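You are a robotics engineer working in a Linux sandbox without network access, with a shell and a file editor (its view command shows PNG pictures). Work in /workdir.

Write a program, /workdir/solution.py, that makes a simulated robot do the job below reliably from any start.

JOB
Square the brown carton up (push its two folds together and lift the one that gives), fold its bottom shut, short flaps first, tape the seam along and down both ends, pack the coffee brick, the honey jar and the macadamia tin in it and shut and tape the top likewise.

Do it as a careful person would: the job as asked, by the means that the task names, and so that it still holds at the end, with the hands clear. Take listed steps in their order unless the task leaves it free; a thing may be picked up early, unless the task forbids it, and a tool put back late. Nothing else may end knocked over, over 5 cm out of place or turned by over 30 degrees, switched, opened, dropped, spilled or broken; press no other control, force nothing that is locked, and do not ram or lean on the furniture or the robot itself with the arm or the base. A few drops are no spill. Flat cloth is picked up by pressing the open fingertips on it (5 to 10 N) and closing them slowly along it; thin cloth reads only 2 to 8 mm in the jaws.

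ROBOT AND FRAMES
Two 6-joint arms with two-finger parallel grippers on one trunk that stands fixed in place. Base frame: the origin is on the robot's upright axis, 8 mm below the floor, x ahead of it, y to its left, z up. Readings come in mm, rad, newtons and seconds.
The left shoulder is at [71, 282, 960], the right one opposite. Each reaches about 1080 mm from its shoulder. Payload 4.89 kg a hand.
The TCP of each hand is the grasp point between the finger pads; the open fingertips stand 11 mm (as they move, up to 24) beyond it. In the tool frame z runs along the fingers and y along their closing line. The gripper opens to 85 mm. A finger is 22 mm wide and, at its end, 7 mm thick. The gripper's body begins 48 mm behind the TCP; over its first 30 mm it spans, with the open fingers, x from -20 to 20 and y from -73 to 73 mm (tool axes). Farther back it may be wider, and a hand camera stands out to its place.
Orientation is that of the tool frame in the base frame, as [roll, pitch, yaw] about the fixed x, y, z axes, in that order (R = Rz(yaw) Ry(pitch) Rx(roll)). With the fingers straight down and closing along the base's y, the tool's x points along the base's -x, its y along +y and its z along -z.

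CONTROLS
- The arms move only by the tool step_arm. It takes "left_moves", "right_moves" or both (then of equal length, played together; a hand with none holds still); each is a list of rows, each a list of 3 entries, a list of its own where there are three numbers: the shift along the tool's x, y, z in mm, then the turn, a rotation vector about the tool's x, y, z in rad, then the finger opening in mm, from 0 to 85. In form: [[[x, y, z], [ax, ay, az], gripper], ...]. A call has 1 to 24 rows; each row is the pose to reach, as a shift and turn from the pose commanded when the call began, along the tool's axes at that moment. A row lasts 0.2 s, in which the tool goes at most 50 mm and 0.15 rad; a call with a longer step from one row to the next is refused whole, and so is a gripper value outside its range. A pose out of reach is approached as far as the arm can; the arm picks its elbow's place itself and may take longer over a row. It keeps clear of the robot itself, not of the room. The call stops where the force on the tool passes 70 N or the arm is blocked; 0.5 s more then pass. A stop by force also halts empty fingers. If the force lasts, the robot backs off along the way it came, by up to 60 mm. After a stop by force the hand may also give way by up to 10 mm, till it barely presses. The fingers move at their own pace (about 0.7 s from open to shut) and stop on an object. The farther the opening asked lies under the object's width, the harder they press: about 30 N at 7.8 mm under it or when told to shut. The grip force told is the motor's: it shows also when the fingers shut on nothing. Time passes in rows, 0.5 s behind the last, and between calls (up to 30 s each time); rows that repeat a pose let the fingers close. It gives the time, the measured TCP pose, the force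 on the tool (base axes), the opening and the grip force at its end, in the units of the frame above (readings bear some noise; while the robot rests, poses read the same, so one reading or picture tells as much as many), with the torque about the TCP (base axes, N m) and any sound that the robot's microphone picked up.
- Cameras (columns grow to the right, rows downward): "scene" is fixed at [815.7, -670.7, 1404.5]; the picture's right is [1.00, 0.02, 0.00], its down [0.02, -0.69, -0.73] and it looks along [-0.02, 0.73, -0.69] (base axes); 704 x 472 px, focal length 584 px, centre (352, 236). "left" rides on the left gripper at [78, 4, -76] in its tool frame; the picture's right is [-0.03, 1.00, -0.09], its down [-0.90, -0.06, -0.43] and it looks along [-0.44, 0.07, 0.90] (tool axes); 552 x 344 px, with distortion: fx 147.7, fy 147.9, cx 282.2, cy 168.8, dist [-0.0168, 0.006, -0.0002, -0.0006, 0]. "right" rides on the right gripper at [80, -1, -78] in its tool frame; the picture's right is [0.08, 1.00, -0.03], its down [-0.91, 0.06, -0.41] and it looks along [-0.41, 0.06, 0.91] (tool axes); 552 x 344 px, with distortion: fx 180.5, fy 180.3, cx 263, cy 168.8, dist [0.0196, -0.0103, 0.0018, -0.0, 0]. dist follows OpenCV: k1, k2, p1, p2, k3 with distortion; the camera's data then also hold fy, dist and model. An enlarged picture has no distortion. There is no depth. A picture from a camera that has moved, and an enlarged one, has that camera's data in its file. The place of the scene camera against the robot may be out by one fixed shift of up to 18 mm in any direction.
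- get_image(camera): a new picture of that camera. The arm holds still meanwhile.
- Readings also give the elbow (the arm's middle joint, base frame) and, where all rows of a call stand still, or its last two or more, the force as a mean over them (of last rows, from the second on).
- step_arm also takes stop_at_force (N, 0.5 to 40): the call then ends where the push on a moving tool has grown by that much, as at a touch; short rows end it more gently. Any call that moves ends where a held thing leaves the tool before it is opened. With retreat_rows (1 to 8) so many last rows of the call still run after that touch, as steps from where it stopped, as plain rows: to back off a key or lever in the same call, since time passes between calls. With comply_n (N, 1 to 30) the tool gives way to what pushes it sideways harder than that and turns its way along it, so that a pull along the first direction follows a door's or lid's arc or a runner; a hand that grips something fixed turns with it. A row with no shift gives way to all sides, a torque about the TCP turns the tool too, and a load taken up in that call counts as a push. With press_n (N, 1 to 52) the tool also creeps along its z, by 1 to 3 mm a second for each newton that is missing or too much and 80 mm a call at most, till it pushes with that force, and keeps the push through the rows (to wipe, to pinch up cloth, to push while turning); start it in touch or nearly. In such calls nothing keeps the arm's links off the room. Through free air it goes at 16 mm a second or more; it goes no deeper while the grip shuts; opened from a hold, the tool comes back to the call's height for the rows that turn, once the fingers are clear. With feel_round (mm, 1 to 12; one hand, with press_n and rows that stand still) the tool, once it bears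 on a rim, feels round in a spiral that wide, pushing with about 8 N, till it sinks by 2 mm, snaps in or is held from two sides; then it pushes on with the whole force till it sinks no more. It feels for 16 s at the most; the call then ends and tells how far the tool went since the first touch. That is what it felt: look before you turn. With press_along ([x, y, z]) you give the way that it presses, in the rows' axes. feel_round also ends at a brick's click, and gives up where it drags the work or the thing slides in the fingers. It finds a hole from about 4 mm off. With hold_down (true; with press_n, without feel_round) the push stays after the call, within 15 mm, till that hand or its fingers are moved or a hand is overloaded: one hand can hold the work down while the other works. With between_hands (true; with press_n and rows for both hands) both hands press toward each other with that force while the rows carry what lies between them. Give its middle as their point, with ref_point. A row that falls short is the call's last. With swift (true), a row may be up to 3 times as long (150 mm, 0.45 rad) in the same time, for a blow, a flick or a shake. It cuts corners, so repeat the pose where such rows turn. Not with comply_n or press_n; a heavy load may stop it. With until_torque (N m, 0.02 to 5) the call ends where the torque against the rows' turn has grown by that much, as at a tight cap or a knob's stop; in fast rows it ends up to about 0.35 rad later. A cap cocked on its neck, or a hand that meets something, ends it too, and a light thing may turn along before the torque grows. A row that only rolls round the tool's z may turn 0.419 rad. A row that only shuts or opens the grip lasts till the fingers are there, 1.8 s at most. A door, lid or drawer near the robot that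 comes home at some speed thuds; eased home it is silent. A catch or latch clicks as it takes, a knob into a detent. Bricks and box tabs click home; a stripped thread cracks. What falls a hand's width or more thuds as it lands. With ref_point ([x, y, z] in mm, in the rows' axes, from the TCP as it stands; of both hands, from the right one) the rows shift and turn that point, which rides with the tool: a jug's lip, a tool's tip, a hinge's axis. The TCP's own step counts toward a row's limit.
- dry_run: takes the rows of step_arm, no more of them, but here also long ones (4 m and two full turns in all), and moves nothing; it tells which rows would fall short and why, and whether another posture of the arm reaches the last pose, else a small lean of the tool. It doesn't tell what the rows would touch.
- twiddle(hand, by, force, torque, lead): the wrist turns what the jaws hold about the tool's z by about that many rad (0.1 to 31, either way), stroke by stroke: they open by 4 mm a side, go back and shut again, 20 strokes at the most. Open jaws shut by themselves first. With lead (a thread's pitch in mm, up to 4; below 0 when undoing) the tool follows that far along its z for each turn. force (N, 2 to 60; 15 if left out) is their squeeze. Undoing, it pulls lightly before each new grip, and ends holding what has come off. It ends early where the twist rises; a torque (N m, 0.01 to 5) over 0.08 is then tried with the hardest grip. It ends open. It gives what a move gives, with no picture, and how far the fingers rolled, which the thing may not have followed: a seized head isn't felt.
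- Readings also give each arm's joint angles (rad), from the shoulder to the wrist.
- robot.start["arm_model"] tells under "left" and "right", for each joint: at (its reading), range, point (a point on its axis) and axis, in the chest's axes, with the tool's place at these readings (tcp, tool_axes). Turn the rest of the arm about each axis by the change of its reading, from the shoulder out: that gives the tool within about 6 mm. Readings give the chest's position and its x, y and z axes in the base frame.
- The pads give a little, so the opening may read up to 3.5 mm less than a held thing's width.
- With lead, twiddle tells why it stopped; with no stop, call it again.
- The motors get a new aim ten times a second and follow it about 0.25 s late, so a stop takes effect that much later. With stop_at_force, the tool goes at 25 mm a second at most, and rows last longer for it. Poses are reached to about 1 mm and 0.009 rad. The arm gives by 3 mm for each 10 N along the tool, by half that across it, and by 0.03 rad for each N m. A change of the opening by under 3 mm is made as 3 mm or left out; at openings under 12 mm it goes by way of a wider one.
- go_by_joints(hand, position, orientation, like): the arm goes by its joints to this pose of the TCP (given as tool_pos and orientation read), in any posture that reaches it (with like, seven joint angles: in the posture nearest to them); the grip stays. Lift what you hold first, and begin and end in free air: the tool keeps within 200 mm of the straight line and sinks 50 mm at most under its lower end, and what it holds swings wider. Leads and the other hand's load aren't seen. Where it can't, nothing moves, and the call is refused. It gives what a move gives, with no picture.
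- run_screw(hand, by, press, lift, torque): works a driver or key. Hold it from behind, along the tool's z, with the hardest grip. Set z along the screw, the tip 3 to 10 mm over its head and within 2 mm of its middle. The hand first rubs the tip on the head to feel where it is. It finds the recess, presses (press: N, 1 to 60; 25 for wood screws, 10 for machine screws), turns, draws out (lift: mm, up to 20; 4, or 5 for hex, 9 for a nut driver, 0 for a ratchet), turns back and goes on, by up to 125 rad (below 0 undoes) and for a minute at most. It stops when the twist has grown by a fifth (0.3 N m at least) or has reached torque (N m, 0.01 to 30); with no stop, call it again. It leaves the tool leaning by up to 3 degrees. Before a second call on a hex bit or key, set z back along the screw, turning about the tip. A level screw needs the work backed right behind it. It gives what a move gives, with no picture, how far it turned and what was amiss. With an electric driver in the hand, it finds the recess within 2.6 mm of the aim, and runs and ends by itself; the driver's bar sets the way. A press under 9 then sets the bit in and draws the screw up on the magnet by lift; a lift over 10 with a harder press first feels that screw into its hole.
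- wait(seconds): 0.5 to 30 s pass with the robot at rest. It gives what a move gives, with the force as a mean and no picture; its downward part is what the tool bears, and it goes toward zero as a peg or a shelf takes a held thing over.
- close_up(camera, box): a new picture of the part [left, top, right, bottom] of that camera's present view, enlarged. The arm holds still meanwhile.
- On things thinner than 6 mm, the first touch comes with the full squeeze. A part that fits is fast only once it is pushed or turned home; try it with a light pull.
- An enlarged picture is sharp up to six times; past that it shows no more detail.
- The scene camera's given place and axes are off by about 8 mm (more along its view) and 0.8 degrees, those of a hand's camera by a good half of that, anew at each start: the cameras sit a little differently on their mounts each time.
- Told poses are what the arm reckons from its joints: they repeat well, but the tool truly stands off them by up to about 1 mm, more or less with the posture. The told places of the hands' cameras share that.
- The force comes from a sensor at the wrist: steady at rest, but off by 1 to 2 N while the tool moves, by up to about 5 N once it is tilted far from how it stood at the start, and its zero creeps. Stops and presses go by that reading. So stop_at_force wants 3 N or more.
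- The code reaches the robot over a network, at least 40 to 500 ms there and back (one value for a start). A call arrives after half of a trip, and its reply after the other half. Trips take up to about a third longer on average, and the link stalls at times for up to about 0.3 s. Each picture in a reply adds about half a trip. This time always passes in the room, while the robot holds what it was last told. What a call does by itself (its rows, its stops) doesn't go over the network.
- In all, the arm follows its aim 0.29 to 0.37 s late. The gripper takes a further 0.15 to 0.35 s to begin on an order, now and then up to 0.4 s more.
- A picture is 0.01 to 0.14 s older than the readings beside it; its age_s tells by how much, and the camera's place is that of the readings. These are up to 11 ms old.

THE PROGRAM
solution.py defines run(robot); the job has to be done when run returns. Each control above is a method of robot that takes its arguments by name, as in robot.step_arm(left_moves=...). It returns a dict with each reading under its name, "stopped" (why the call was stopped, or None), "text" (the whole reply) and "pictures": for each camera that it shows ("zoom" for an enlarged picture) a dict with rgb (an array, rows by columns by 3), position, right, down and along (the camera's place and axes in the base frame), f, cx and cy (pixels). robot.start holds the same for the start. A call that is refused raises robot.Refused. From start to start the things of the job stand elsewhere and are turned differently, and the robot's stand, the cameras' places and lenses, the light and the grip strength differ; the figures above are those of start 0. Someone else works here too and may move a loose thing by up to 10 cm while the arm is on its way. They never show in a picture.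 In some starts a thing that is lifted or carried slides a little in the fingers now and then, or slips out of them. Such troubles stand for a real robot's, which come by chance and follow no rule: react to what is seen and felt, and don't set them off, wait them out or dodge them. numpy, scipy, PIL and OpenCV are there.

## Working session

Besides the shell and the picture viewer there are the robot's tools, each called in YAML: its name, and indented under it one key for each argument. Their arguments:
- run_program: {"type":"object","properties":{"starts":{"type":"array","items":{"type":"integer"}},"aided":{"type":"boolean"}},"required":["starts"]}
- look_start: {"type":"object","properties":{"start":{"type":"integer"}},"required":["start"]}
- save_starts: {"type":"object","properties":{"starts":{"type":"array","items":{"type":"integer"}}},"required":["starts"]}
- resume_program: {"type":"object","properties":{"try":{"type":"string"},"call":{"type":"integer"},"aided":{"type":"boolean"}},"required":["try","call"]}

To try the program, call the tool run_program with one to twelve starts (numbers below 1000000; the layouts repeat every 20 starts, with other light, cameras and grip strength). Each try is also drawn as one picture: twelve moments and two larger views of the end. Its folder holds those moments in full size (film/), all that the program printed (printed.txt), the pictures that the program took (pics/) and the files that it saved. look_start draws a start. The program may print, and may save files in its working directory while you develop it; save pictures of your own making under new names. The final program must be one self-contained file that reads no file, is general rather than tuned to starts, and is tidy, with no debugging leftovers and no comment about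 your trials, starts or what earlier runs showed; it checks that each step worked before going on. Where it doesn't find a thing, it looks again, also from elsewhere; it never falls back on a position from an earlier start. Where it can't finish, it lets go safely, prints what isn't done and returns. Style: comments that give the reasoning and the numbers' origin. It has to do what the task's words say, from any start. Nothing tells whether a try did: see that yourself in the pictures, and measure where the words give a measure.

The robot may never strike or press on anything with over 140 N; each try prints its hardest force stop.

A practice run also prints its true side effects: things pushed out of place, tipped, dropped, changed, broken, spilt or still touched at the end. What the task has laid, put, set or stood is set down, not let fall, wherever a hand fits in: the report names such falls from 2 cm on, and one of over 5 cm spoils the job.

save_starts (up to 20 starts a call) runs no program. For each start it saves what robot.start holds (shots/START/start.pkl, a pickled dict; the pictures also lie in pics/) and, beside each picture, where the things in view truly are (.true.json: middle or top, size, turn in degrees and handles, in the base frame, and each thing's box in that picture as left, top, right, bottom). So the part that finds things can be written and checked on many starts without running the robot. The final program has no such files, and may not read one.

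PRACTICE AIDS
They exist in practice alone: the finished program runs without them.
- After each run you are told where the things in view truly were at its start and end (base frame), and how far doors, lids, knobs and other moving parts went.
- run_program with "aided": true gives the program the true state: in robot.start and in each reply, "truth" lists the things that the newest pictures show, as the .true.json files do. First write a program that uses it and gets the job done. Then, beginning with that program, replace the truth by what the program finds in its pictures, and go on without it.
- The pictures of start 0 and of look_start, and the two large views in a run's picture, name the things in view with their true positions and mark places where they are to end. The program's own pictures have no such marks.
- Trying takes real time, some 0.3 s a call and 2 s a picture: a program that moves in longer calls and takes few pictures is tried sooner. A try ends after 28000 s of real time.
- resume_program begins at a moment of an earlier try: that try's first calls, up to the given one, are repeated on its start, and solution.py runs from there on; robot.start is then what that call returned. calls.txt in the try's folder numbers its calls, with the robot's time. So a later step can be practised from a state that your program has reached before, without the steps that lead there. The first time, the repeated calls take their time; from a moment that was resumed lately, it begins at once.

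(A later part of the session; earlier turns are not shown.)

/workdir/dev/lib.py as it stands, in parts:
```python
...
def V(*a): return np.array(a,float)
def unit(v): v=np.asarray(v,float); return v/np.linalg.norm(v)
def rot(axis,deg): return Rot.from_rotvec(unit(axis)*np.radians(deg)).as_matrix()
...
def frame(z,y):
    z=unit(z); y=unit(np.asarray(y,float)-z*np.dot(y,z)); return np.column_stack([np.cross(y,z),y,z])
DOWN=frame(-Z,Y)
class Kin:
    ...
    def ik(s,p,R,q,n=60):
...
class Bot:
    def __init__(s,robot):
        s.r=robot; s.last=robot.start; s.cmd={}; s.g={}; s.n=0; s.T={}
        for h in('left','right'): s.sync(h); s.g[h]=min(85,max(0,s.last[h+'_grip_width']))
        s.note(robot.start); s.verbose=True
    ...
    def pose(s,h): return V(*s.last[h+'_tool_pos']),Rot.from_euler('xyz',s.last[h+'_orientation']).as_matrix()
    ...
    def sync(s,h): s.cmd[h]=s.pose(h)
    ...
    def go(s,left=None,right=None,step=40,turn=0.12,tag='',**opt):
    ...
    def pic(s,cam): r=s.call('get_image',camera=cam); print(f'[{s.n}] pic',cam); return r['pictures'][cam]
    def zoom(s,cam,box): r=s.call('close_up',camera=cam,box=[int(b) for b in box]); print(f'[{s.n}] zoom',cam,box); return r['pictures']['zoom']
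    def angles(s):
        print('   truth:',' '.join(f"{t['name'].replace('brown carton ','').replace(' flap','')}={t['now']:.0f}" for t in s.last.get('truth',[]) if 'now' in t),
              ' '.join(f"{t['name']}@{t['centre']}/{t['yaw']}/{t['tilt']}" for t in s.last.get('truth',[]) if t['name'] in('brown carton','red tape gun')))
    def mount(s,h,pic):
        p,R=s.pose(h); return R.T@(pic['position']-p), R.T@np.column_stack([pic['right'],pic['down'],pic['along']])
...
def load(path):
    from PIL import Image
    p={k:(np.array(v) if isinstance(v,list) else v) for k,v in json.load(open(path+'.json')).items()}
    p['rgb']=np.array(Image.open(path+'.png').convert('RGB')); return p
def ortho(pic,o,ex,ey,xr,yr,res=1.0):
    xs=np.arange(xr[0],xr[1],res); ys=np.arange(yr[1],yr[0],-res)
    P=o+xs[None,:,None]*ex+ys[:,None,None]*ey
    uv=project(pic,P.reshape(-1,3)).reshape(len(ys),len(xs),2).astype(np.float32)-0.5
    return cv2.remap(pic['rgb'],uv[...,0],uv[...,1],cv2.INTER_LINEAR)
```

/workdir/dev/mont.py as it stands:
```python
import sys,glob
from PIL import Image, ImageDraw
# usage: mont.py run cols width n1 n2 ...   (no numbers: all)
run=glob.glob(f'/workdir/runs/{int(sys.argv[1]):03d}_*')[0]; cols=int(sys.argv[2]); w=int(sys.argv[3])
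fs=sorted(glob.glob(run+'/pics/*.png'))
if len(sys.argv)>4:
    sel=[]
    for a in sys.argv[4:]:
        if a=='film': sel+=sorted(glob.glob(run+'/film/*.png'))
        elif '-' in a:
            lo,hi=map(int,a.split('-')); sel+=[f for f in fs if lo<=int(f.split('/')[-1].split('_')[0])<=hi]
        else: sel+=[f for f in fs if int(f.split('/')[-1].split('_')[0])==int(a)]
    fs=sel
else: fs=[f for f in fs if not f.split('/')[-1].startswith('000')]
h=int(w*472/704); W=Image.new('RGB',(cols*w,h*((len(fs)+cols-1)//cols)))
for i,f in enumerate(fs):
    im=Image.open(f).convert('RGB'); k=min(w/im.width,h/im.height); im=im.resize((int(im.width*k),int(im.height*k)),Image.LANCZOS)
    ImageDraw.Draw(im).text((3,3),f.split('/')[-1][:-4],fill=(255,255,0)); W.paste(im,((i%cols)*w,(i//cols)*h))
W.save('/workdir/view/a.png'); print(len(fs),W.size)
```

run_program:
  starts: [5]
  aided: true

```text
start 5: the program ran to its end; ended at 22 s after 15 calls; force stops 0; side effects: none; picture: runs/003_start5/film.png
truly, at the start (base frame, mm): brown carton middle [837.0, -157.0, 744.0], turned -117.0 degrees; coffee brick middle [933.0, 181.0, 767.0], turned -12.0 degrees; brown carton inside top [797.0, -137.0, 820.0], turned -117.0 degrees; honey jar middle [774.0, 53.0, 775.0], turned 77.0 degrees; macadamia tin middle [779.0, 184.0, 771.0], turned 48.0 degrees; brown carton back bottom flap middle [689.0, -249.0, 753.0], turned to 0.0 degrees (shut 90.0, open 0.0); brown carton right bottom flap middle [679.0, -278.0, 746.0], turned to -0.0 degrees (shut 90.0, open 0.0); brown carton back wall middle [768.0, -290.0, 753.0], turned to 178.0 degrees (shut 90.0, open 0.0); brown carton back top flap middle [847.0, -331.0, 753.0], turned to 0.0 degrees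 (shut 90.0, open 0.0); brown carton front bottom flap middle [758.0, -116.0, 744.0], turned to 0.0 degrees (shut 90.0, open 0.0); brown carton left bottom flap middle [775.0, -91.0, 750.0], turned to 0.0 degrees (shut 90.0, open 0.0); brown carton left wall middle [851.0, -130.0, 750.0], turned to 2.0 degrees (shut 90.0, open 0.0); red tape gun middle [859.0, -468.0, 771.0], turned -8.0 degrees; brown carton front top flap middle [916.0, -198.0, 744.0], turned to 0.0 degrees (shut 90.0, open 0.0); brown carton left top flap middle [926.0, -169.0, 750.0], turned to 0.0 degrees (shut 90.0, open 0.0)
truly, at the end (base frame, mm): brown carton middle [837.0, -157.0, 744.0], turned -117.0 degrees; coffee brick middle [933.0, 181.0, 767.0], turned -12.0 degrees; brown carton inside top [797.0, -137.0, 820.0], turned -117.0 degrees; honey jar middle [774.0, 53.0, 775.0], turned 77.0 degrees; macadamia tin middle [779.0, 184.0, 771.0], turned 48.0 degrees; red tape gun middle [859.0, -468.0, 771.0], turned -8.0 degrees; brown carton right top flap middle [830.0, -356.0, 746.0], turned to -0.0 degrees (shut 90.0, open 0.0); brown carton back top flap middle [847.0, -331.0, 753.0], turned to 0.0 degrees (shut 90.0, open 0.0); brown carton right wall middle [754.0, -317.0, 746.0], turned to 2.0 degrees (shut 90.0, open 0.0); brown carton back wall middle [768.0, -290.0, 753.0], turned to 178.0 degrees (shut 90.0, open 0.0); brown carton right bottom flap middle [679.0, -278.0, 746.0], turned to -0.0 degrees (shut 90.0, open 0.0); brown carton back bottom flap middle [689.0, -249.0, 753.0], turned to 0.0 degrees (shut 90.0, open 0.0); brown carton front top flap middle [916.0, -198.0, 744.0], turned to 0.0 degrees (shut 90.0, open 0.0); brown carton left top flap middle [926.0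, -169.0, 750.0], turned to 0.0 degrees (shut 90.0, open 0.0); brown carton left wall middle [851.0, -130.0, 750.0], turned to 2.0 degrees (shut 90.0, open 0.0); brown carton front bottom flap middle [758.0, -116.0, 744.0], turned to 0.0 degrees (shut 90.0, open 0.0)
truly, parts that move: brown carton back bottom flap turns from 90 (shut) to 0 (open) degrees: 0 at the start, 0 to 0 on the way, 0 at the end; brown carton right bottom flap turns from 90 (shut) to 0 (open) degrees: -0 at the start, -0 to -0 on the way, -0 at the end; brown carton back wall turns from 90 (shut) to 0 (open) degrees: 178 at the start, 178 to 178 on the way, 178 at the end; brown carton back top flap turns from 90 (shut) to 0 (open) degrees: 0 at the start, 0 to 0 on the way, 0 at the end; brown carton front bottom flap turns from 90 (shut) to 0 (open) degrees: 0 at the start, 0 to 0 on the way, 0 at the end; brown carton left bottom flap turns from 90 (shut) to 0 (open) degrees: 0 at the start, 0 to 0 on the way, 0 at the end; brown carton left wall turns from 90 (shut) to 0 (open) degrees: 2 at the start, 2 to 2 on the way, 2 at the end; brown carton front top flap turns from 90 (shut) to 0 (open) degrees: 0 at the start, 0 to 0 on the way, 0 at the end
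[1] t=1.5  |R p=[ 659.6 -288.6 1065.2] e=[0.  0.3 0. ] a=0.000 F=[ 0.  -0.2  0.2] g=85.1/0.0
[2] t=4.0  |R p=[ 841.1 -429.4  994.6] e=[-38.3  28.5  13.4] a=0.083 F=[-0.5 -1.2  1.5] g=85.1/0.2 TXT right hand out of reach, approached as far as the arm can: row 7 (row 7: joint 3 at its end (1 is at the shoulder); short by 13.0 mm and 0.017 rad)
real 1.4569125175476074
[3] zoom right [182.90499999999997, 119.74062500000001, 351.095, 224.859375]
real 0.5948643684387207
[4] t=5.1  |R p=[ 843.4 -429.3  991.1] e=[-173.1   30.5  129.7] a=0.083 F=[-0.2 -1.   0.7] g=85.1/0.2 TXT right hand out of reach, approached as far as the arm can: row 1 (row 1: joint 3 at its end (1 is at the shoulder); short by 33.0 mm and 0.0 rad)
real 0.6165361404418945
[5] zoom right [224.188, 145.54250000000002, 309.812, 199.0575]
real 0.749488353729248
[6] t=7.5  |R p=[ 651.3 -429.4  995.2] e=[-174.    30.1  113.8] a=0.083 F=[-0.4 -0.9  0.9] g=85.1/0.0
real 1.3958017826080322
[7] zoom right [200.27999999999997, 130.60000000000002, 333.72, 214.0]
real 0.5410134792327881
[8] t=10.8  |R p=[ 814.2 -392.5  981.6] e=[-172.3   30.8  127.2] a=0.087 F=[0.5 0.6 0.6] g=85.1/0.0
real 2.185122489929199
[9] zoom right [211.956, 137.8975, 322.044, 206.70250000000001]
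real 0.8042395114898682
[10] t=13.6  |R p=[ 851.6 -414.5  988.2] e=[-172.5   30.4  130.3] a=0.085 F=[ 0.1 -0.2  0.6] g=85.1/0.0
real 1.8169386386871338
[11] zoom right [211.956, 137.8975, 322.044, 206.70250000000001]
real 0.5948171615600586
[12] t=18.3  |R p=[ 779.7 -428.3 1033. ] e=[-177.2   30.7  124.4] a=0.078 F=[ 0.1 -0.1  0.4] g=85.1/0.1
real 3.071714162826538
[13] zoom right [222.9648, 144.77800000000002, 311.03520000000003, 199.822]
real 0.779862642288208
[14] t=21.7  |R p=[ 806.  -480.1  980.6] e=[-172.2   30.3  126.2] a=0.088 F=[-1.5  0.6 -0.6] g=85.1/0.1
real 2.1699893474578857
[15] zoom right [211.956, 137.8975, 322.044, 206.70250000000001]
real 0.5944812297821045
```

```bash
cd /workdir; cat >> dev/lib.py <<'E'
import sys
def quiet(): sys.stdout=open('log.txt','w',buffering=1)
def kins(start): return {h:Kin(start['arm_model'][h],V(0,0,960)) for h in('left','right')}
def joints(b,h): return np.array(b.last[h+'_joint angles'])[[0,1,3,4,5,6]]
def look(b,K,h,pic0,mount,target,d,dirn,half,zmin=830):
    mp,mR=mount; best=None; q0=joints(b,h)
    for roll in range(-180,180,20):
        C=frame(dirn,X if abs(unit(dirn)[0])<0.9 else -Z); C=rot(dirn,roll)@C; R=C@mR.T; p=target-d*unit(dirn)-R@mp
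        if p[2]<zmin: continue
        q,e=K.ik(p,R,q0)
        if e<0.5 and q[2]>0.25 and 0.4<q[4]<2.7:
            c=np.abs(q-q0).sum()+abs(q[5])
            if best is None or c<best[0]: best=(c,p,R)
    if best is None: print('no view'); return
    b.sync(h); b.go(**{h:[(best[1],best[2])]})
    k=pic0['f']*half/d
    return b.zoom(h,[pic0['cx']-k*1.6,pic0['cy']-k,pic0['cx']+k*1.6,pic0['cy']+k])
E
cat > solution.py <<'E'
import sys; sys.path.insert(0,'/workdir/dev')
from lib import *
def run(robot):
    quiet()
    b=Bot(robot); K=kins(robot.start); pic0=robot.start['pictures']['right']
    m=b.mount('right',pic0)
    G=V(*b.T['red tape gun']['centre']); Rg=rot(Z,b.T['red tape gun']['yaw'])
    L=lambda t,d,dr,half: look(b,K['right'],'right',pic0,m,G+Rg@V(*t),d,Rg@V(*dr),half)
    L((0,0,0),280,(0,0,-1),110)
    L((-60,0,0),190,(0,0,-1),65)
    L((120,0,0),190,(0,0,-1),36)
    L((130,0,0),190,(0,-1,-1.1),40)
    L((130,0,0),190,(0.4,-1,-0.7),40)
    L((130,0,0),190,(0,1,-1.1),40)
    L((-60,0,0),200,(0,1,-0.8),70)
    L((130,0,0),190,(-1,-0.3,-1.5),40)
E
```

```text
(no output)
```

run_program:
  starts: [16]
  aided: true

```text
start 16: the program crashed; ended at 3 s after 2 calls; force stops 0; side effects: none; picture: runs/004_start16/film.png
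truly, at the start (base frame, mm): brown carton middle [775.0, -93.0, 743.0], turned -97.0 degrees; coffee brick middle [1018.0, 64.0, 766.0], turned -81.0 degrees; brown carton inside top [731.0, -88.0, 820.0], turned -97.0 degrees; honey jar middle [888.0, 73.0, 774.0], turned -94.0 degrees; macadamia tin middle [715.0, 173.0, 770.0], turned -65.0 degrees; brown carton back bottom flap middle [669.0, -231.0, 752.0], turned to 0.0 degrees (shut 90.0, open 0.0); brown carton right bottom flap middle [670.0, -262.0, 746.0], turned to -0.0 degrees (shut 90.0, open 0.0); brown carton back wall middle [757.0, -242.0, 752.0], turned to 178.0 degrees (shut 90.0, open 0.0); brown carton front bottom flap middle [687.0, -83.0, 743.0], turned to 0.0 degrees (shut 90.0, open 0.0); brown carton left bottom flap middle [694.0, -53.0, 750.0], turned to 0.0 degrees (shut 90.0, open 0.0); brown carton back top flap middle [846.0, -252.0, 752.0], turned to 0.0 degrees (shut 90.0, open 0.0); brown carton left wall middle [779.0, -63.0, 750.0], turned to 2.0 degrees (shut 90.0, open 0.0); brown carton front top flap middle [863.0, -104.0, 743.0], turned to 0.0 degrees (shut 90.0, open 0.0); brown carton left top flap middle [863.0, -73.0, 750.0], turned to 0.0 degrees (shut 90.0, open 0.0); red tape gun middle [768.0, -560.0, 770.0], turned -40.0 degrees
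truly, at the end (base frame, mm): brown carton middle [775.0, -93.0, 743.0], turned -97.0 degrees; coffee brick middle [1018.0, 64.0, 766.0], turned -81.0 degrees; brown carton inside top [731.0, -88.0, 820.0], turned -97.0 degrees; honey jar middle [888.0, 73.0, 774.0], turned -94.0 degrees; macadamia tin middle [715.0, 173.0, 770.0], turned -65.0 degrees; red tape gun middle [768.0, -560.0, 770.0], turned -40.0 degrees; brown carton right top flap middle [838.0, -282.0, 746.0], turned to -0.0 degrees (shut 90.0, open 0.0); brown carton right wall middle [754.0, -272.0, 746.0], turned to 2.0 degrees (shut 90.0, open 0.0); brown carton back top flap middle [846.0, -252.0, 752.0], turned to 0.0 degrees (shut 90.0, open 0.0); brown carton back wall middle [757.0, -242.0, 752.0], turned to 178.0 degrees (shut 90.0, open 0.0); brown carton right bottom flap middle [670.0, -262.0, 746.0], turned to -0.0 degrees (shut 90.0, open 0.0); brown carton left bottom flap middle [694.0, -53.0, 750.0], turned to 0.0 degrees (shut 90.0, open 0.0); brown carton back bottom flap middle [669.0, -231.0, 752.0], turned to 0.0 degrees (shut 90.0, open 0.0); brown carton front bottom flap middle [687.0, -83.0, 743.0], turned to 0.0 degrees (shut 90.0, open 0.0)
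truly, parts that move: brown carton back bottom flap turns from 90 (shut) to 0 (open) degrees: 0 at the start, 0 to 0 on the way, 0 at the end; brown carton right bottom flap turns from 90 (shut) to 0 (open) degrees: -0 at the start, -0 to -0 on the way, -0 at the end; brown carton back wall turns from 90 (shut) to 0 (open) degrees: 178 at the start, 178 to 178 on the way, 178 at the end; brown carton front bottom flap turns from 90 (shut) to 0 (open) degrees: 0 at the start, 0 to 0 on the way, 0 at the end; brown carton left bottom flap turns from 90 (shut) to 0 (open) degrees: 0 at the start, 0 to 0 on the way, 0 at the end; brown carton back top flap turns from 90 (shut) to 0 (open) degrees: 0 at the start, 0 to 0 on the way, 0 at the end; brown carton left wall turns from 90 (shut) to 0 (open) degrees: 2 at the start, 2 to 2 on the way, 2 at the end; brown carton front top flap turns from 90 (shut) to 0 (open) degrees: 0 at the start, 0 to 0 on the way, 0 at the end
Traceback (most recent call last):
  File "solution.py", line 10, in run
    L((-60,0,0),190,(0,0,-1),65)
    ~^^^^^^^^^^^^^^^^^^^^^^^^^^^
  File "solution.py", line 8, in <lambda>
    L=lambda t,d,dr,half: look(b,K['right'],'right',pic0,m,G+Rg@V(*t),d,Rg@V(*dr),half)
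                          ~~~~^^^^^^^^^^^^^^^^^^^^^^^^^^^^^^^^^^^^^^^^^^^^^^^^^^^^^^^^^
  File "/workdir/dev/lib.py", line 121, in look
    mp,mR=mount; best=None; q0=joints(b,h)
                               ~~~~~~^^^^^
  File "/workdir/dev/lib.py", line 119, in joints
    def joints(b,h): return np.array(b.last[h+'_joint angles'])[[0,1,3,4,5,6]]
                                     ~~~~~~^^^^^^^^^^^^^^^^^^^
KeyError: 'right_joint angles'
```

```bash
cd /workdir; cat runs/004*/log.txt; python3 dev/mont.py 4 2 704
```

```text
[1] t=2.8  |R p=[ 801.  -578.8  940.3] e=[ 0.2  0.5 -0.2] a=0.005 F=[ 0.9 -1.5  1. ] g=85.0/0.1
[2] zoom right [186.2514285714286, 114.23214285714285, 374.9485714285714, 232.16785714285714]
1 (1408, 472)
```

View /workdir/view/a.png

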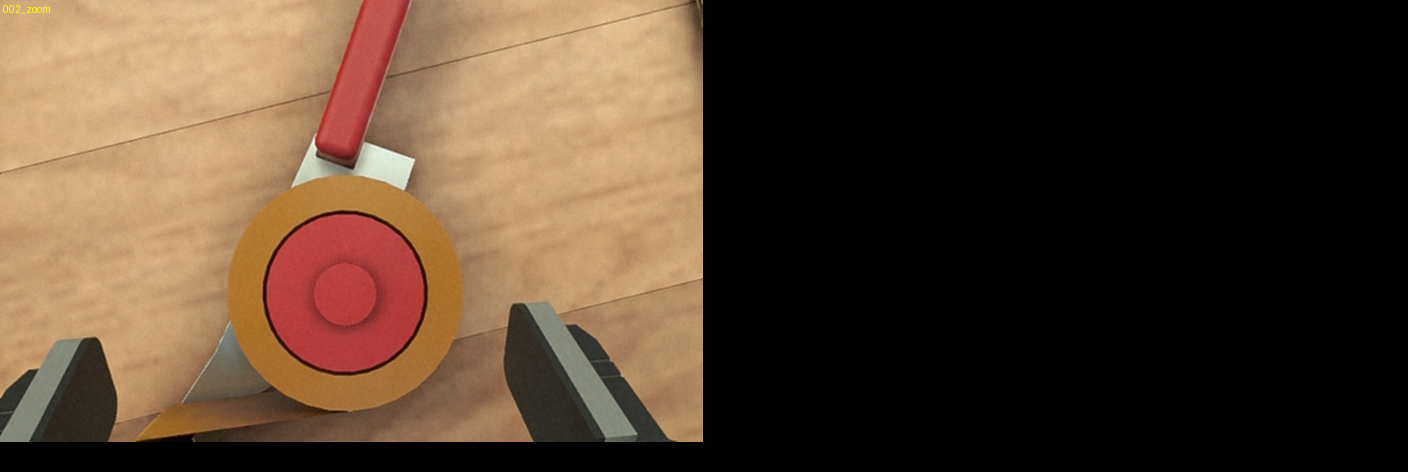

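```bash
cd /workdir; sed -i "s/        s.last=r$/        s.last={**s.last,**r}/" dev/lib.py; sed -i 's/L((0,0,0),280,(0,0,-1),110)/L((20,0,0),330,(0,0,-1),160)/' solution.py
```

```text
(no output)
```

run_program:
  starts: [16]
  aided: true

```text
start 16: the program ran to its end; ended at 28 s after 15 calls; force stops 0; side effects: none; picture: runs/005_start16/film.png
truly, at the start (base frame, mm): brown carton middle [775.0, -93.0, 743.0], turned -97.0 degrees; coffee brick middle [1018.0, 64.0, 766.0], turned -81.0 degrees; brown carton inside top [731.0, -88.0, 820.0], turned -97.0 degrees; honey jar middle [888.0, 73.0, 774.0], turned -94.0 degrees; macadamia tin middle [715.0, 173.0, 770.0], turned -65.0 degrees; brown carton back bottom flap middle [669.0, -231.0, 752.0], turned to 0.0 degrees (shut 90.0, open 0.0); brown carton right bottom flap middle [670.0, -262.0, 746.0], turned to -0.0 degrees (shut 90.0, open 0.0); brown carton back wall middle [757.0, -242.0, 752.0], turned to 178.0 degrees (shut 90.0, open 0.0); brown carton front bottom flap middle [687.0, -83.0, 743.0], turned to 0.0 degrees (shut 90.0, open 0.0); brown carton left bottom flap middle [694.0, -53.0, 750.0], turned to 0.0 degrees (shut 90.0, open 0.0); brown carton back top flap middle [846.0, -252.0, 752.0], turned to 0.0 degrees (shut 90.0, open 0.0); brown carton left wall middle [779.0, -63.0, 750.0], turned to 2.0 degrees (shut 90.0, open 0.0); brown carton front top flap middle [863.0, -104.0, 743.0], turned to 0.0 degrees (shut 90.0, open 0.0); brown carton left top flap middle [863.0, -73.0, 750.0], turned to 0.0 degrees (shut 90.0, open 0.0); red tape gun middle [768.0, -560.0, 770.0], turned -40.0 degrees
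truly, at the end (base frame, mm): brown carton middle [775.0, -93.0, 743.0], turned -97.0 degrees; coffee brick middle [1018.0, 64.0, 766.0], turned -81.0 degrees; brown carton inside top [731.0, -88.0, 820.0], turned -97.0 degrees; honey jar middle [888.0, 73.0, 774.0], turned -94.0 degrees; macadamia tin middle [715.0, 173.0, 770.0], turned -65.0 degrees; red tape gun middle [768.0, -560.0, 770.0], turned -40.0 degrees; brown carton right top flap middle [838.0, -282.0, 746.0], turned to -0.0 degrees (shut 90.0, open 0.0); brown carton back top flap middle [846.0, -252.0, 752.0], turned to 0.0 degrees (shut 90.0, open 0.0); brown carton right wall middle [754.0, -272.0, 746.0], turned to 2.0 degrees (shut 90.0, open 0.0); brown carton left bottom flap middle [694.0, -53.0, 750.0], turned to 0.0 degrees (shut 90.0, open 0.0); brown carton back wall middle [757.0, -242.0, 752.0], turned to 178.0 degrees (shut 90.0, open 0.0); brown carton front bottom flap middle [687.0, -83.0, 743.0], turned to 0.0 degrees (shut 90.0, open 0.0); carton leaflet middle [1164.0, -280.0, 874.0], turned -96.0 degrees; brown carton right bottom flap middle [670.0, -262.0, 746.0], turned to -0.0 degrees (shut 90.0, open 0.0)
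truly, parts that move: brown carton back bottom flap turns from 90 (shut) to 0 (open) degrees: 0 at the start, 0 to 0 on the way, 0 at the end; brown carton right bottom flap turns from 90 (shut) to 0 (open) degrees: -0 at the start, -0 to -0 on the way, -0 at the end; brown carton back wall turns from 90 (shut) to 0 (open) degrees: 178 at the start, 178 to 178 on the way, 178 at the end; brown carton front bottom flap turns from 90 (shut) to 0 (open) degrees: 0 at the start, 0 to 0 on the way, 0 at the end; brown carton left bottom flap turns from 90 (shut) to 0 (open) degrees: 0 at the start, 0 to 0 on the way, 0 at the end; brown carton back top flap turns from 90 (shut) to 0 (open) degrees: 0 at the start, 0 to 0 on the way, 0 at the end; brown carton left wall turns from 90 (shut) to 0 (open) degrees: 2 at the start, 2 to 2 on the way, 2 at the end; brown carton front top flap turns from 90 (shut) to 0 (open) degrees: 0 at the start, 0 to 0 on the way, 0 at the end
```

```bash
cd /workdir; cat runs/005*/log.txt | grep -v zoom; python3 dev/mont.py 5 2 704
```

```text
[1] t=2.9  |R p=[ 808.3 -543.4  990.5] e=[ 0.3  0.5 -0. ] a=0.007 F=[ 0.9 -0.8  0. ] g=85.0/0.1
[3] t=5.2  |R p=[ 761.  -515.6  849.8] e=[ 1.4 -0.5 -0.7] a=0.009 F=[ 0.9 -1.4  0.6] g=85.0/0.1
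[5] t=7.8  |R p=[ 883.5 -608.3  850.5] e=[-1.1 -0.1 -0. ] a=0.006 F=[ 0.4 -1.1 -0.5] g=85.0/0.1
no view
[7] t=14.0  |R p=[ 876.2 -597.5  846. ] e=[ 0.1 -0.4  0.5] a=0.006 F=[ 0.3 -0.9 -0.2] g=85.0/0.0
[8] t=15.0  |R p=[ 876.3 -596.2  844.8] e=[ 0.5  0.5 -0.5] a=0.004 F=[ 1.3 -0.7 -0.2] g=85.0/0.1
[10] t=20.2  |R p=[ 865.6 -689.1  847.3] e=[-1.   0.1  0.8] a=0.004 F=[-0.2 -0.4  0.4] g=85.0/0.0
[12] t=22.4  |R p=[ 709.3 -594.1  835.5] e=[ 0.3 -0.5  0.2] a=0.006 F=[-0.7 -0.6  0.5] g=85.0/0.1
[14] t=28.0  |R p=[ 889.6 -637.5  854.8] e=[ 0.4 -0.7 -1.3] a=0.006 F=[-0.2 -0.6  0.4] g=85.0/0.0
7 (1408, 1888)
```

View /workdir/view/a.png

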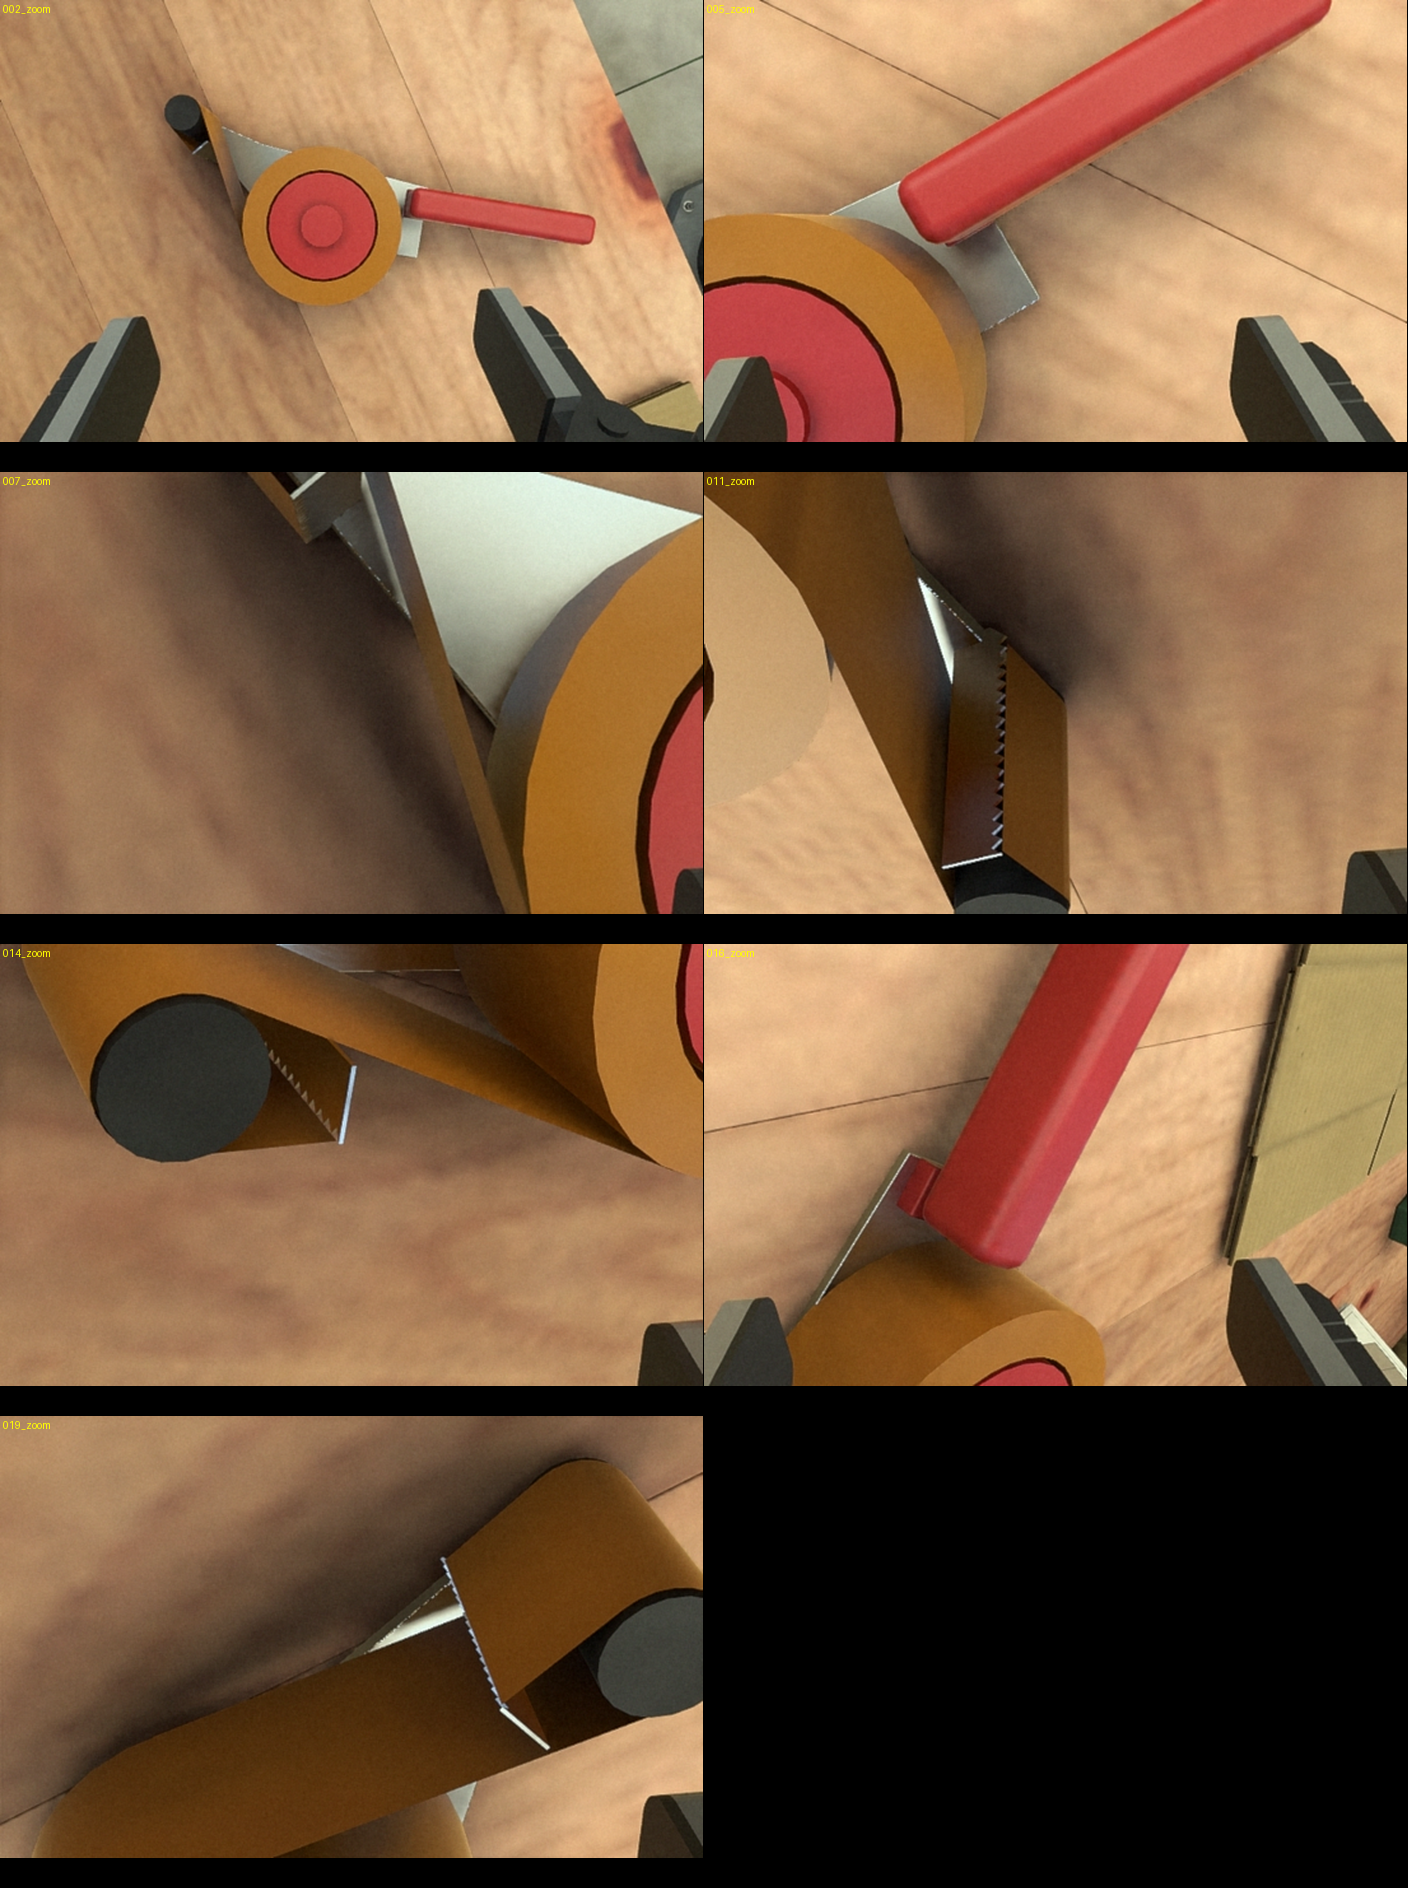

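```bash
cd /workdir; cat > /tmp/g.py <<'E'
import sys; sys.path.insert(0,'/workdir/dev')
from lib import *
from PIL import Image
p=load('runs/005_start16/pics/002_zoom'); Rg=rot(Z,-40)
ims=[]
for z in (795,785):
    im=ortho(p,V(768,-560,z),Rg@X,Rg@Y,(-170,170),(-75,75),0.25).copy()
    for x in range(-160,170,20):
        cv2.line(im,(int((x+170)*4),0),(int((x+170)*4),600),(0,255,255),1); cv2.putText(im,str(x),(int((x+170)*4),12),0,0.4,(0,0,255))
    for y in range(-60,75,20):
        cv2.line(im,(0,int((75-y)*4)),(1360,int((75-y)*4)),(0,255,255),1); cv2.putText(im,str(y),(0,int((75-y)*4)),0,0.4,(0,0,255))
    ims.append(im)
Image.fromarray(np.vstack(ims)).save('view/a.png')
E
python3 /tmp/g.py
```

```text
(no output)
```

View /workdir/view/a.png

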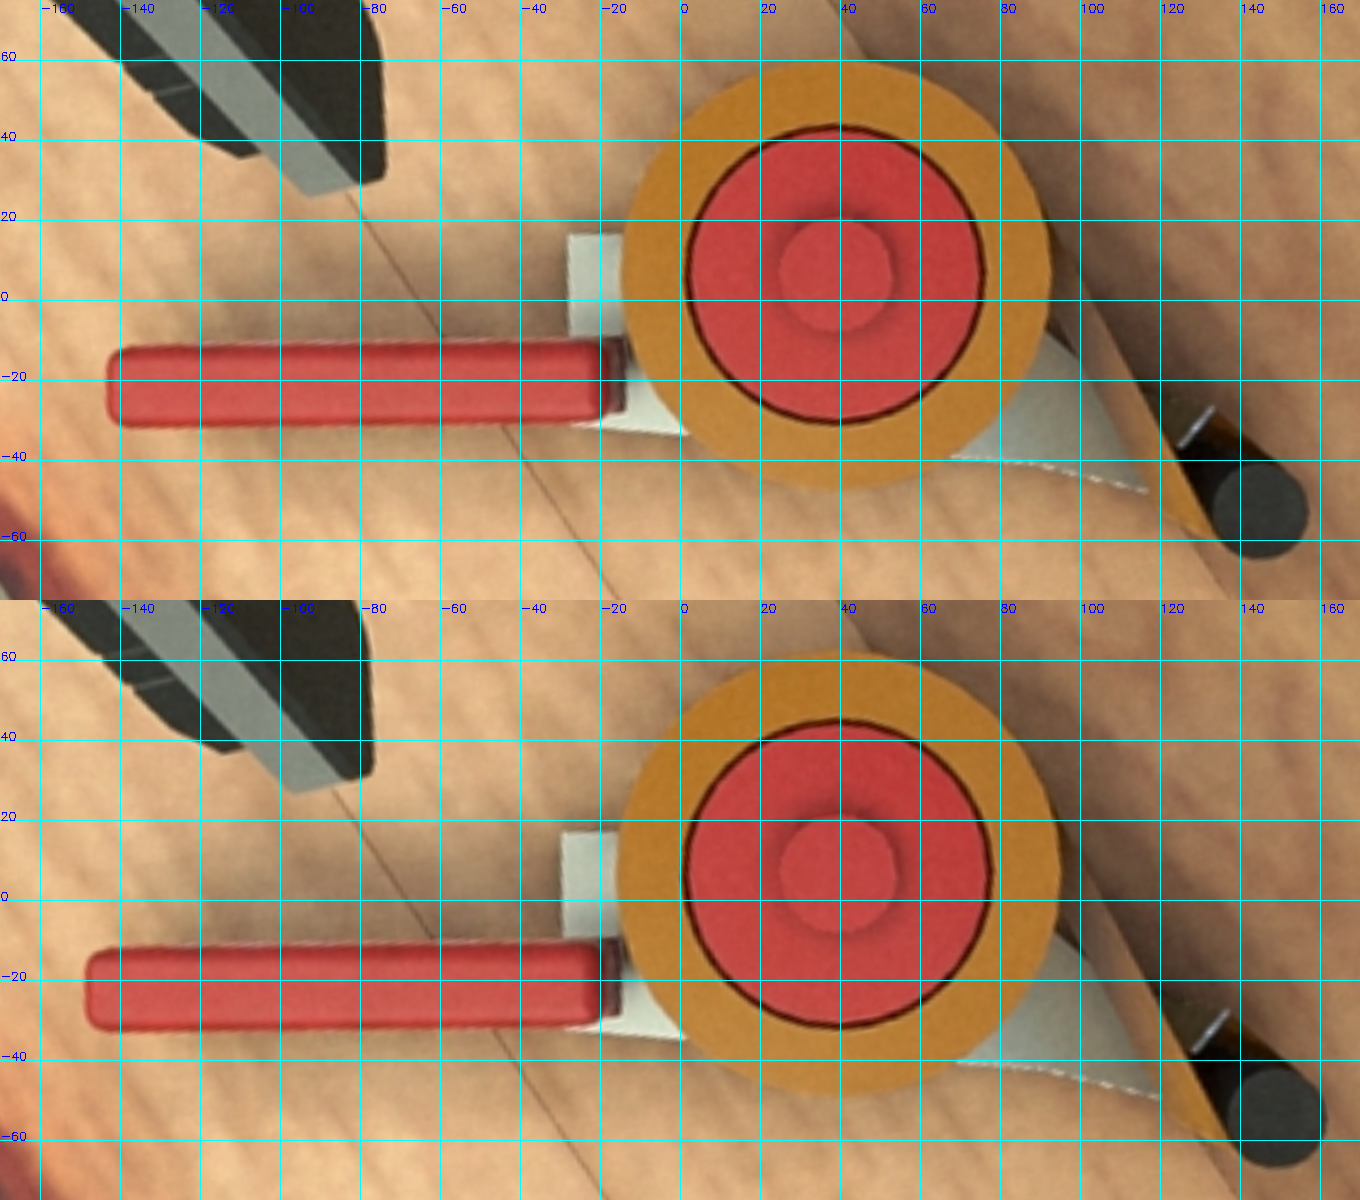

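```bash
cd /workdir
cat > solution.py <<'E'
import sys; sys.path.insert(0,'/workdir/dev')
from lib import *
def run(robot):
    quiet()
    b=Bot(robot); c=b.T['brown carton']; zt=c['foot_top_z'][0]
    u=rot(Z,c['yaw'])@X; v=np.cross(Z,u); O=V(*c['centre'][:2],zt); Rc=np.column_stack([v,-u,Z])
    P=lambda a,bb,h: O+a*u+bb*v+h*Z
    RL=rot(v,-45)@Rc@DOWN; RR=rot(Z,90)@Rc@DOWN
    print(RL[:,2],RR[:,0])
    tipL=P(-105-16,0,8)
    b.go(left=[(tipL-24*RL[:,2]+120*Z,RL,0),(tipL-24*RL[:,2],RL,0)],right=[(P(255+22,0,150),RR,60),(P(255+22,0,23),RR,60)])
    b.pic('scene'); b.angles()
    b.go(right=[(P(255-10,0,23),RR,60)],step=5,stop_at_force=6); b.angles()
    p=b.pose('right')[0]; a0=(p-O)@u; print('a0',a0)
    def at(t): return P(a0-150+150*np.cos(np.radians(t)),0,23+150*np.sin(np.radians(t))-min(t,40)*0.5)-u*min(t,20)*0.2
    for t0,t1 in((0,6),(6,20),(20,45),(45,70),(70,90)):
        b.go(right=[(at(t),RR,60) for t in np.linspace(t0,t1,6)],left=[(None,)]*6,step=10,tag=str(t1)); b.angles()
    b.pic('scene'); b.angles()
    b.go(right=[(at(t),RR,60) for t in np.linspace(90,20,12)],left=[(None,)]*6,step=20); b.angles()
    b.pic('scene'); b.angles()
E
```

```text
(no output)
```

run_program:
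  starts: [13]
  aided: true

```text
start 13: the program ran to its end; ended at 24 s after 11 calls; force stops 1, the hardest at 75 N; side effects: none; picture: runs/006_start13/film.png
truly, at the start (base frame, mm): brown carton middle [752.0, -128.0, 735.0], turned -87.0 degrees; coffee brick middle [953.0, 42.0, 759.0], turned -153.0 degrees; brown carton inside top [708.0, -130.0, 812.0], turned -87.0 degrees; honey jar middle [845.0, 182.0, 767.0], turned -132.0 degrees; macadamia tin middle [808.0, 29.0, 763.0], turned -158.0 degrees; brown carton back bottom flap middle [672.0, -282.0, 744.0], turned to 0.0 degrees (shut 90.0, open 0.0); brown carton right bottom flap middle [678.0, -312.0, 738.0], turned to -0.0 degrees (shut 90.0, open 0.0); brown carton front bottom flap middle [664.0, -133.0, 735.0], turned to 0.0 degrees (shut 90.0, open 0.0); brown carton left bottom flap middle [666.0, -102.0, 742.0], turned to 0.0 degrees (shut 90.0, open 0.0); brown carton back wall middle [761.0, -277.0, 744.0], turned to 178.0 degrees (shut 90.0, open 0.0); brown carton right wall middle [763.0, -308.0, 738.0], turned to 2.0 degrees (shut 90.0, open 0.0); brown carton left wall middle [751.0, -98.0, 742.0], turned to 2.0 degrees (shut 90.0, open 0.0); brown carton back top flap middle [850.0, -272.0, 744.0], turned to 0.0 degrees (shut 90.0, open 0.0); brown carton right top flap middle [847.0, -303.0, 738.0], turned to -0.0 degrees (shut 90.0, open 0.0); brown carton front top flap middle [841.0, -123.0, 735.0], turned to 0.0 degrees (shut 90.0, open 0.0); brown carton left top flap middle [835.0, -93.0, 742.0], turned to 0.0 degrees (shut 90.0, open 0.0)
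truly, at the end (base frame, mm): brown carton middle [754.0, -45.0, 735.0], turned -88.0 degrees; coffee brick middle [953.0, 42.0, 759.0], turned -153.0 degrees; brown carton inside top [710.0, -47.0, 812.0], turned -88.0 degrees; honey jar middle [845.0, 182.0, 767.0], turned -132.0 degrees; macadamia tin middle [806.0, 89.0, 763.0], turned -151.0 degrees; brown carton left wall middle [753.0, -15.0, 742.0], turned to 2.0 degrees (shut 90.0, open 0.0); brown carton left bottom flap middle [668.0, -19.0, 742.0], turned to 0.2 degrees (shut 90.0, open 0.0); brown carton left top flap middle [838.0, -12.0, 742.0], turned to 0.2 degrees (shut 90.0, open 0.0); brown carton front bottom flap middle [665.0, -49.0, 735.0], turned to 0.0 degrees (shut 90.0, open 0.0); brown carton front top flap middle [843.0, -42.0, 735.0], turned to 0.0 degrees (shut 90.0, open 0.0); brown carton right wall middle [761.0, -226.0, 738.0], turned to 2.0 degrees (shut 90.0, open 0.0); brown carton right bottom flap middle [677.0, -229.0, 738.0], turned to -0.1 degrees (shut 90.0, open 0.0); brown carton right top flap middle [846.0, -222.0, 738.0], turned to -0.0 degrees (shut 90.0, open 0.0); brown carton back wall middle [760.0, -195.0, 744.0], turned to 178.0 degrees (shut 90.0, open 0.0); brown carton back bottom flap middle [671.0, -199.0, 744.0], turned to 0.5 degrees (shut 90.0, open 0.0); brown carton back top flap middle [849.0, -192.0, 744.0], turned to 0.5 degrees (shut 90.0, open 0.0)
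truly, parts that move: brown carton back bottom flap turns from 90 (shut) to 0 (open) degrees: 0 at the start, 0 to 0.5 on the way, 0.5 at the end; brown carton right bottom flap turns from 90 (shut) to 0 (open) degrees: -0 at the start, -0.1 to -0 on the way, -0.1 at the end; brown carton front bottom flap turns from 90 (shut) to 0 (open) degrees: 0 at the start, 0 to 0 on the way, 0 at the end; brown carton left bottom flap turns from 90 (shut) to 0 (open) degrees: 0 at the start, 0 to 0.2 on the way, 0.2 at the end; brown carton back wall turns from 90 (shut) to 0 (open) degrees: 178 at the start, 178 to 178 on the way, 178 at the end; brown carton right wall turns from 90 (shut) to 0 (open) degrees: 2 at the start, 2 to 2 on the way, 2 at the end; brown carton left wall turns from 90 (shut) to 0 (open) degrees: 2 at the start, 2 to 2.1 on the way, 2 at the end; brown carton back top flap turns from 90 (shut) to 0 (open) degrees: 0 at the start, 0 to 0.5 on the way, 0.5 at the end
```

```bash
cd /workdir; cat runs/006*/log.txt | grep -v zoom; python3 dev/mont.py 6 3 470
```

```text
[ 0.  -0.7 -0.7] [ 0.1 -1.   0. ]
[1] t=4.3  |L p=[744.4   9.9 759.2] e=[-0.4  0.1  0.2] a=0.003 F=[-0.3  2.2  1.3] g=0.0/24.8 |R p=[ 766.6 -405.3  756.8] e=[ 0.1 -0.7 -0.2] a=0.008 F=[-0.1 -0.3  0.2] g=60.3/0.0
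[2] pic scene
   truth: left wall=2 back wall=178 left top=0 left bottom=0 back bottom=0 back top=0 front top=0 front bottom=0 brown carton@[752.0, -128.0, 735.0]/-87.0/0 red tape gun@[877.0, -599.0, 763.0]/21.0/0
[3] t=6.9  |R p=[ 765.  -372.9  757. ] e=[ 0.2 -0.2  0. ] a=0.007 F=[ 0.  -2.4 -0.4] g=60.3/0.2
   truth: left wall=2 back wall=178 left bottom=0 left top=0 back bottom=0 back top=0 front bottom=0 front top=0 brown carton@[753.0, -108.0, 735.0]/-87.0/0 red tape gun@[877.0, -599.0, 763.0]/21.0/0
a0 245.24474049255335
[4] t=8.9 6 |L p=[744.3  11.1 758.9] e=[-0.5  1.3 -0.1] a=0.002 F=[-1.1  5.1  1.3] g=0.0/25.1 |R p=[ 764.7 -372.2  769.4] e=[-0.  -1.3 -0.3] a=0.007 F=[-0.1 -4.1 -1.4] g=60.3/0.2
   truth: left wall=2 back wall=178 left bottom=0 left top=0 back bottom=0 back top=0 front bottom=0 front top=0 brown carton@[753.0, -107.0, 739.0]/-87.0/2 red tape gun@[877.0, -599.0, 763.0]/21.0/0
[5] t=11.0 20 |L p=[744.7  10.8 761.1] e=[-0.1  1.   2.1] a=0.002 F=[-0.1  5.6  4.9] g=0.0/25.1 |R p=[ 764.  -362.9  798.1] e=[-0.2 -3.  -0.2] a=0.006 F=[ 0.8 -6.3 -0.4] g=60.3/0.0
   truth: left wall=2 left bottom=0 back wall=178 left top=0 front bottom=-0 front top=0 back bottom=0 back top=0 brown carton@[753.0, -100.0, 747.0]/-87.0/7 red tape gun@[877.0, -599.0, 763.0]/21.0/0
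[6] t=14.0 45 |L p=[746.   15.1 765.8] e=[1.2 5.3 6.8] a=0.005 F=[-2.  15.6 14.3] g=0.0/24.4 |R p=[ 762.7 -333.1  845.9] e=[ 0.4 -8.1  2.8] a=0.018 F=[  1.7 -22.2   2.9] g=60.3/1.1
   truth: left wall=2 left bottom=0 left top=0 back wall=178 front bottom=-0 front top=0 back bottom=0 back top=0 brown carton@[753.0, -77.0, 762.0]/-87.0/14 red tape gun@[877.0, -599.0, 763.0]/21.0/0
[7] t=17.7 70 |L p=[748.5  24.4 776.2] e=[ 3.7 14.6 17.2] a=0.011 F=[-2.9 41.  33.5] g=0.0/25.0 |R p=[ 762.  -291.8  887.2] e=[  2.5 -21.4   9.2] a=0.045 F=[  3.4 -58.   15.9] g=61.2/4.8
   truth: left wall=2 left bottom=0 left top=0 front bottom=-0 front top=0 back wall=178 back bottom=0 back top=0 brown carton@[753.0, -47.0, 774.0]/-88.0/21 red tape gun@[877.0, -599.0, 763.0]/21.0/0
[8] t=19.3 90 |L p=[749.4  27.1 778.4] e=[ 4.6 17.3 19.4] a=0.013 F=[-0.6  1.9  1.5] g=0.0/24.8 |R p=[ 763.6 -284.   892.4] e=[  6.8 -64.9   5.4] a=0.053 F=[ 0.2 -0.2 -0.3] g=59.2/0.0 STOP stopped in row 5 (right hand): the force on the tool passed its limit at 75 N (the readings are from after the stop); the commanded pose is now the measured one TXT stops so far: 1, the hardest at 75 N / stopped in row 5 (right hand): the force on the tool passed its limit at 75 N (the readings are from after the stop); the commanded pose is now the measured one
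   truth: left wall=2 left bottom=0 left top=0 front bottom=-0 front top=0 back wall=178 back bottom=0 back top=0 brown carton@[754.0, -41.0, 765.0]/-88.0/16 red tape gun@[877.0, -599.0, 763.0]/21.0/0
[9] pic scene
   truth: left wall=2 left bottom=0 left top=0 front bottom=0 front top=0 right wall=2 back wall=178 right top=-0 right bottom=-0 back top=0 back bottom=0 brown carton@[754.0, -45.0, 735.0]/-88.0/0
[10] t=23.5  |L p=[749.8  27.3 776.7] e=[ 0.4  0.2 -1.7] a=0.005 F=[-0.5  2.2  0.8] g=0.0/25.0 |R p=[ 764.1 -360.6  798.6] e=[-0.1 -0.7  0.3] a=0.004 F=[-0.4 -0.1  0.4] g=59.2/0.2 TXT stops so far: 1, the hardest at 75 N
   truth: left wall=2 left bottom=0 left top=0 front bottom=0 front top=0 right wall=2 right bottom=-0 right top=-0 back wall=178 back bottom=0 back top=0 brown carton@[754.0, -45.0, 735.0]/-88.0/0
[11] pic scene
   truth: left wall=2 left bottom=0 left top=0 front bottom=0 front top=0 back wall=178 back bottom=0 back top=0 brown carton@[754.0, -45.0, 735.0]/-88.0/0 red tape gun@[877.0, -599.0, 763.0]/21.0/0
3 (1410, 315)
```

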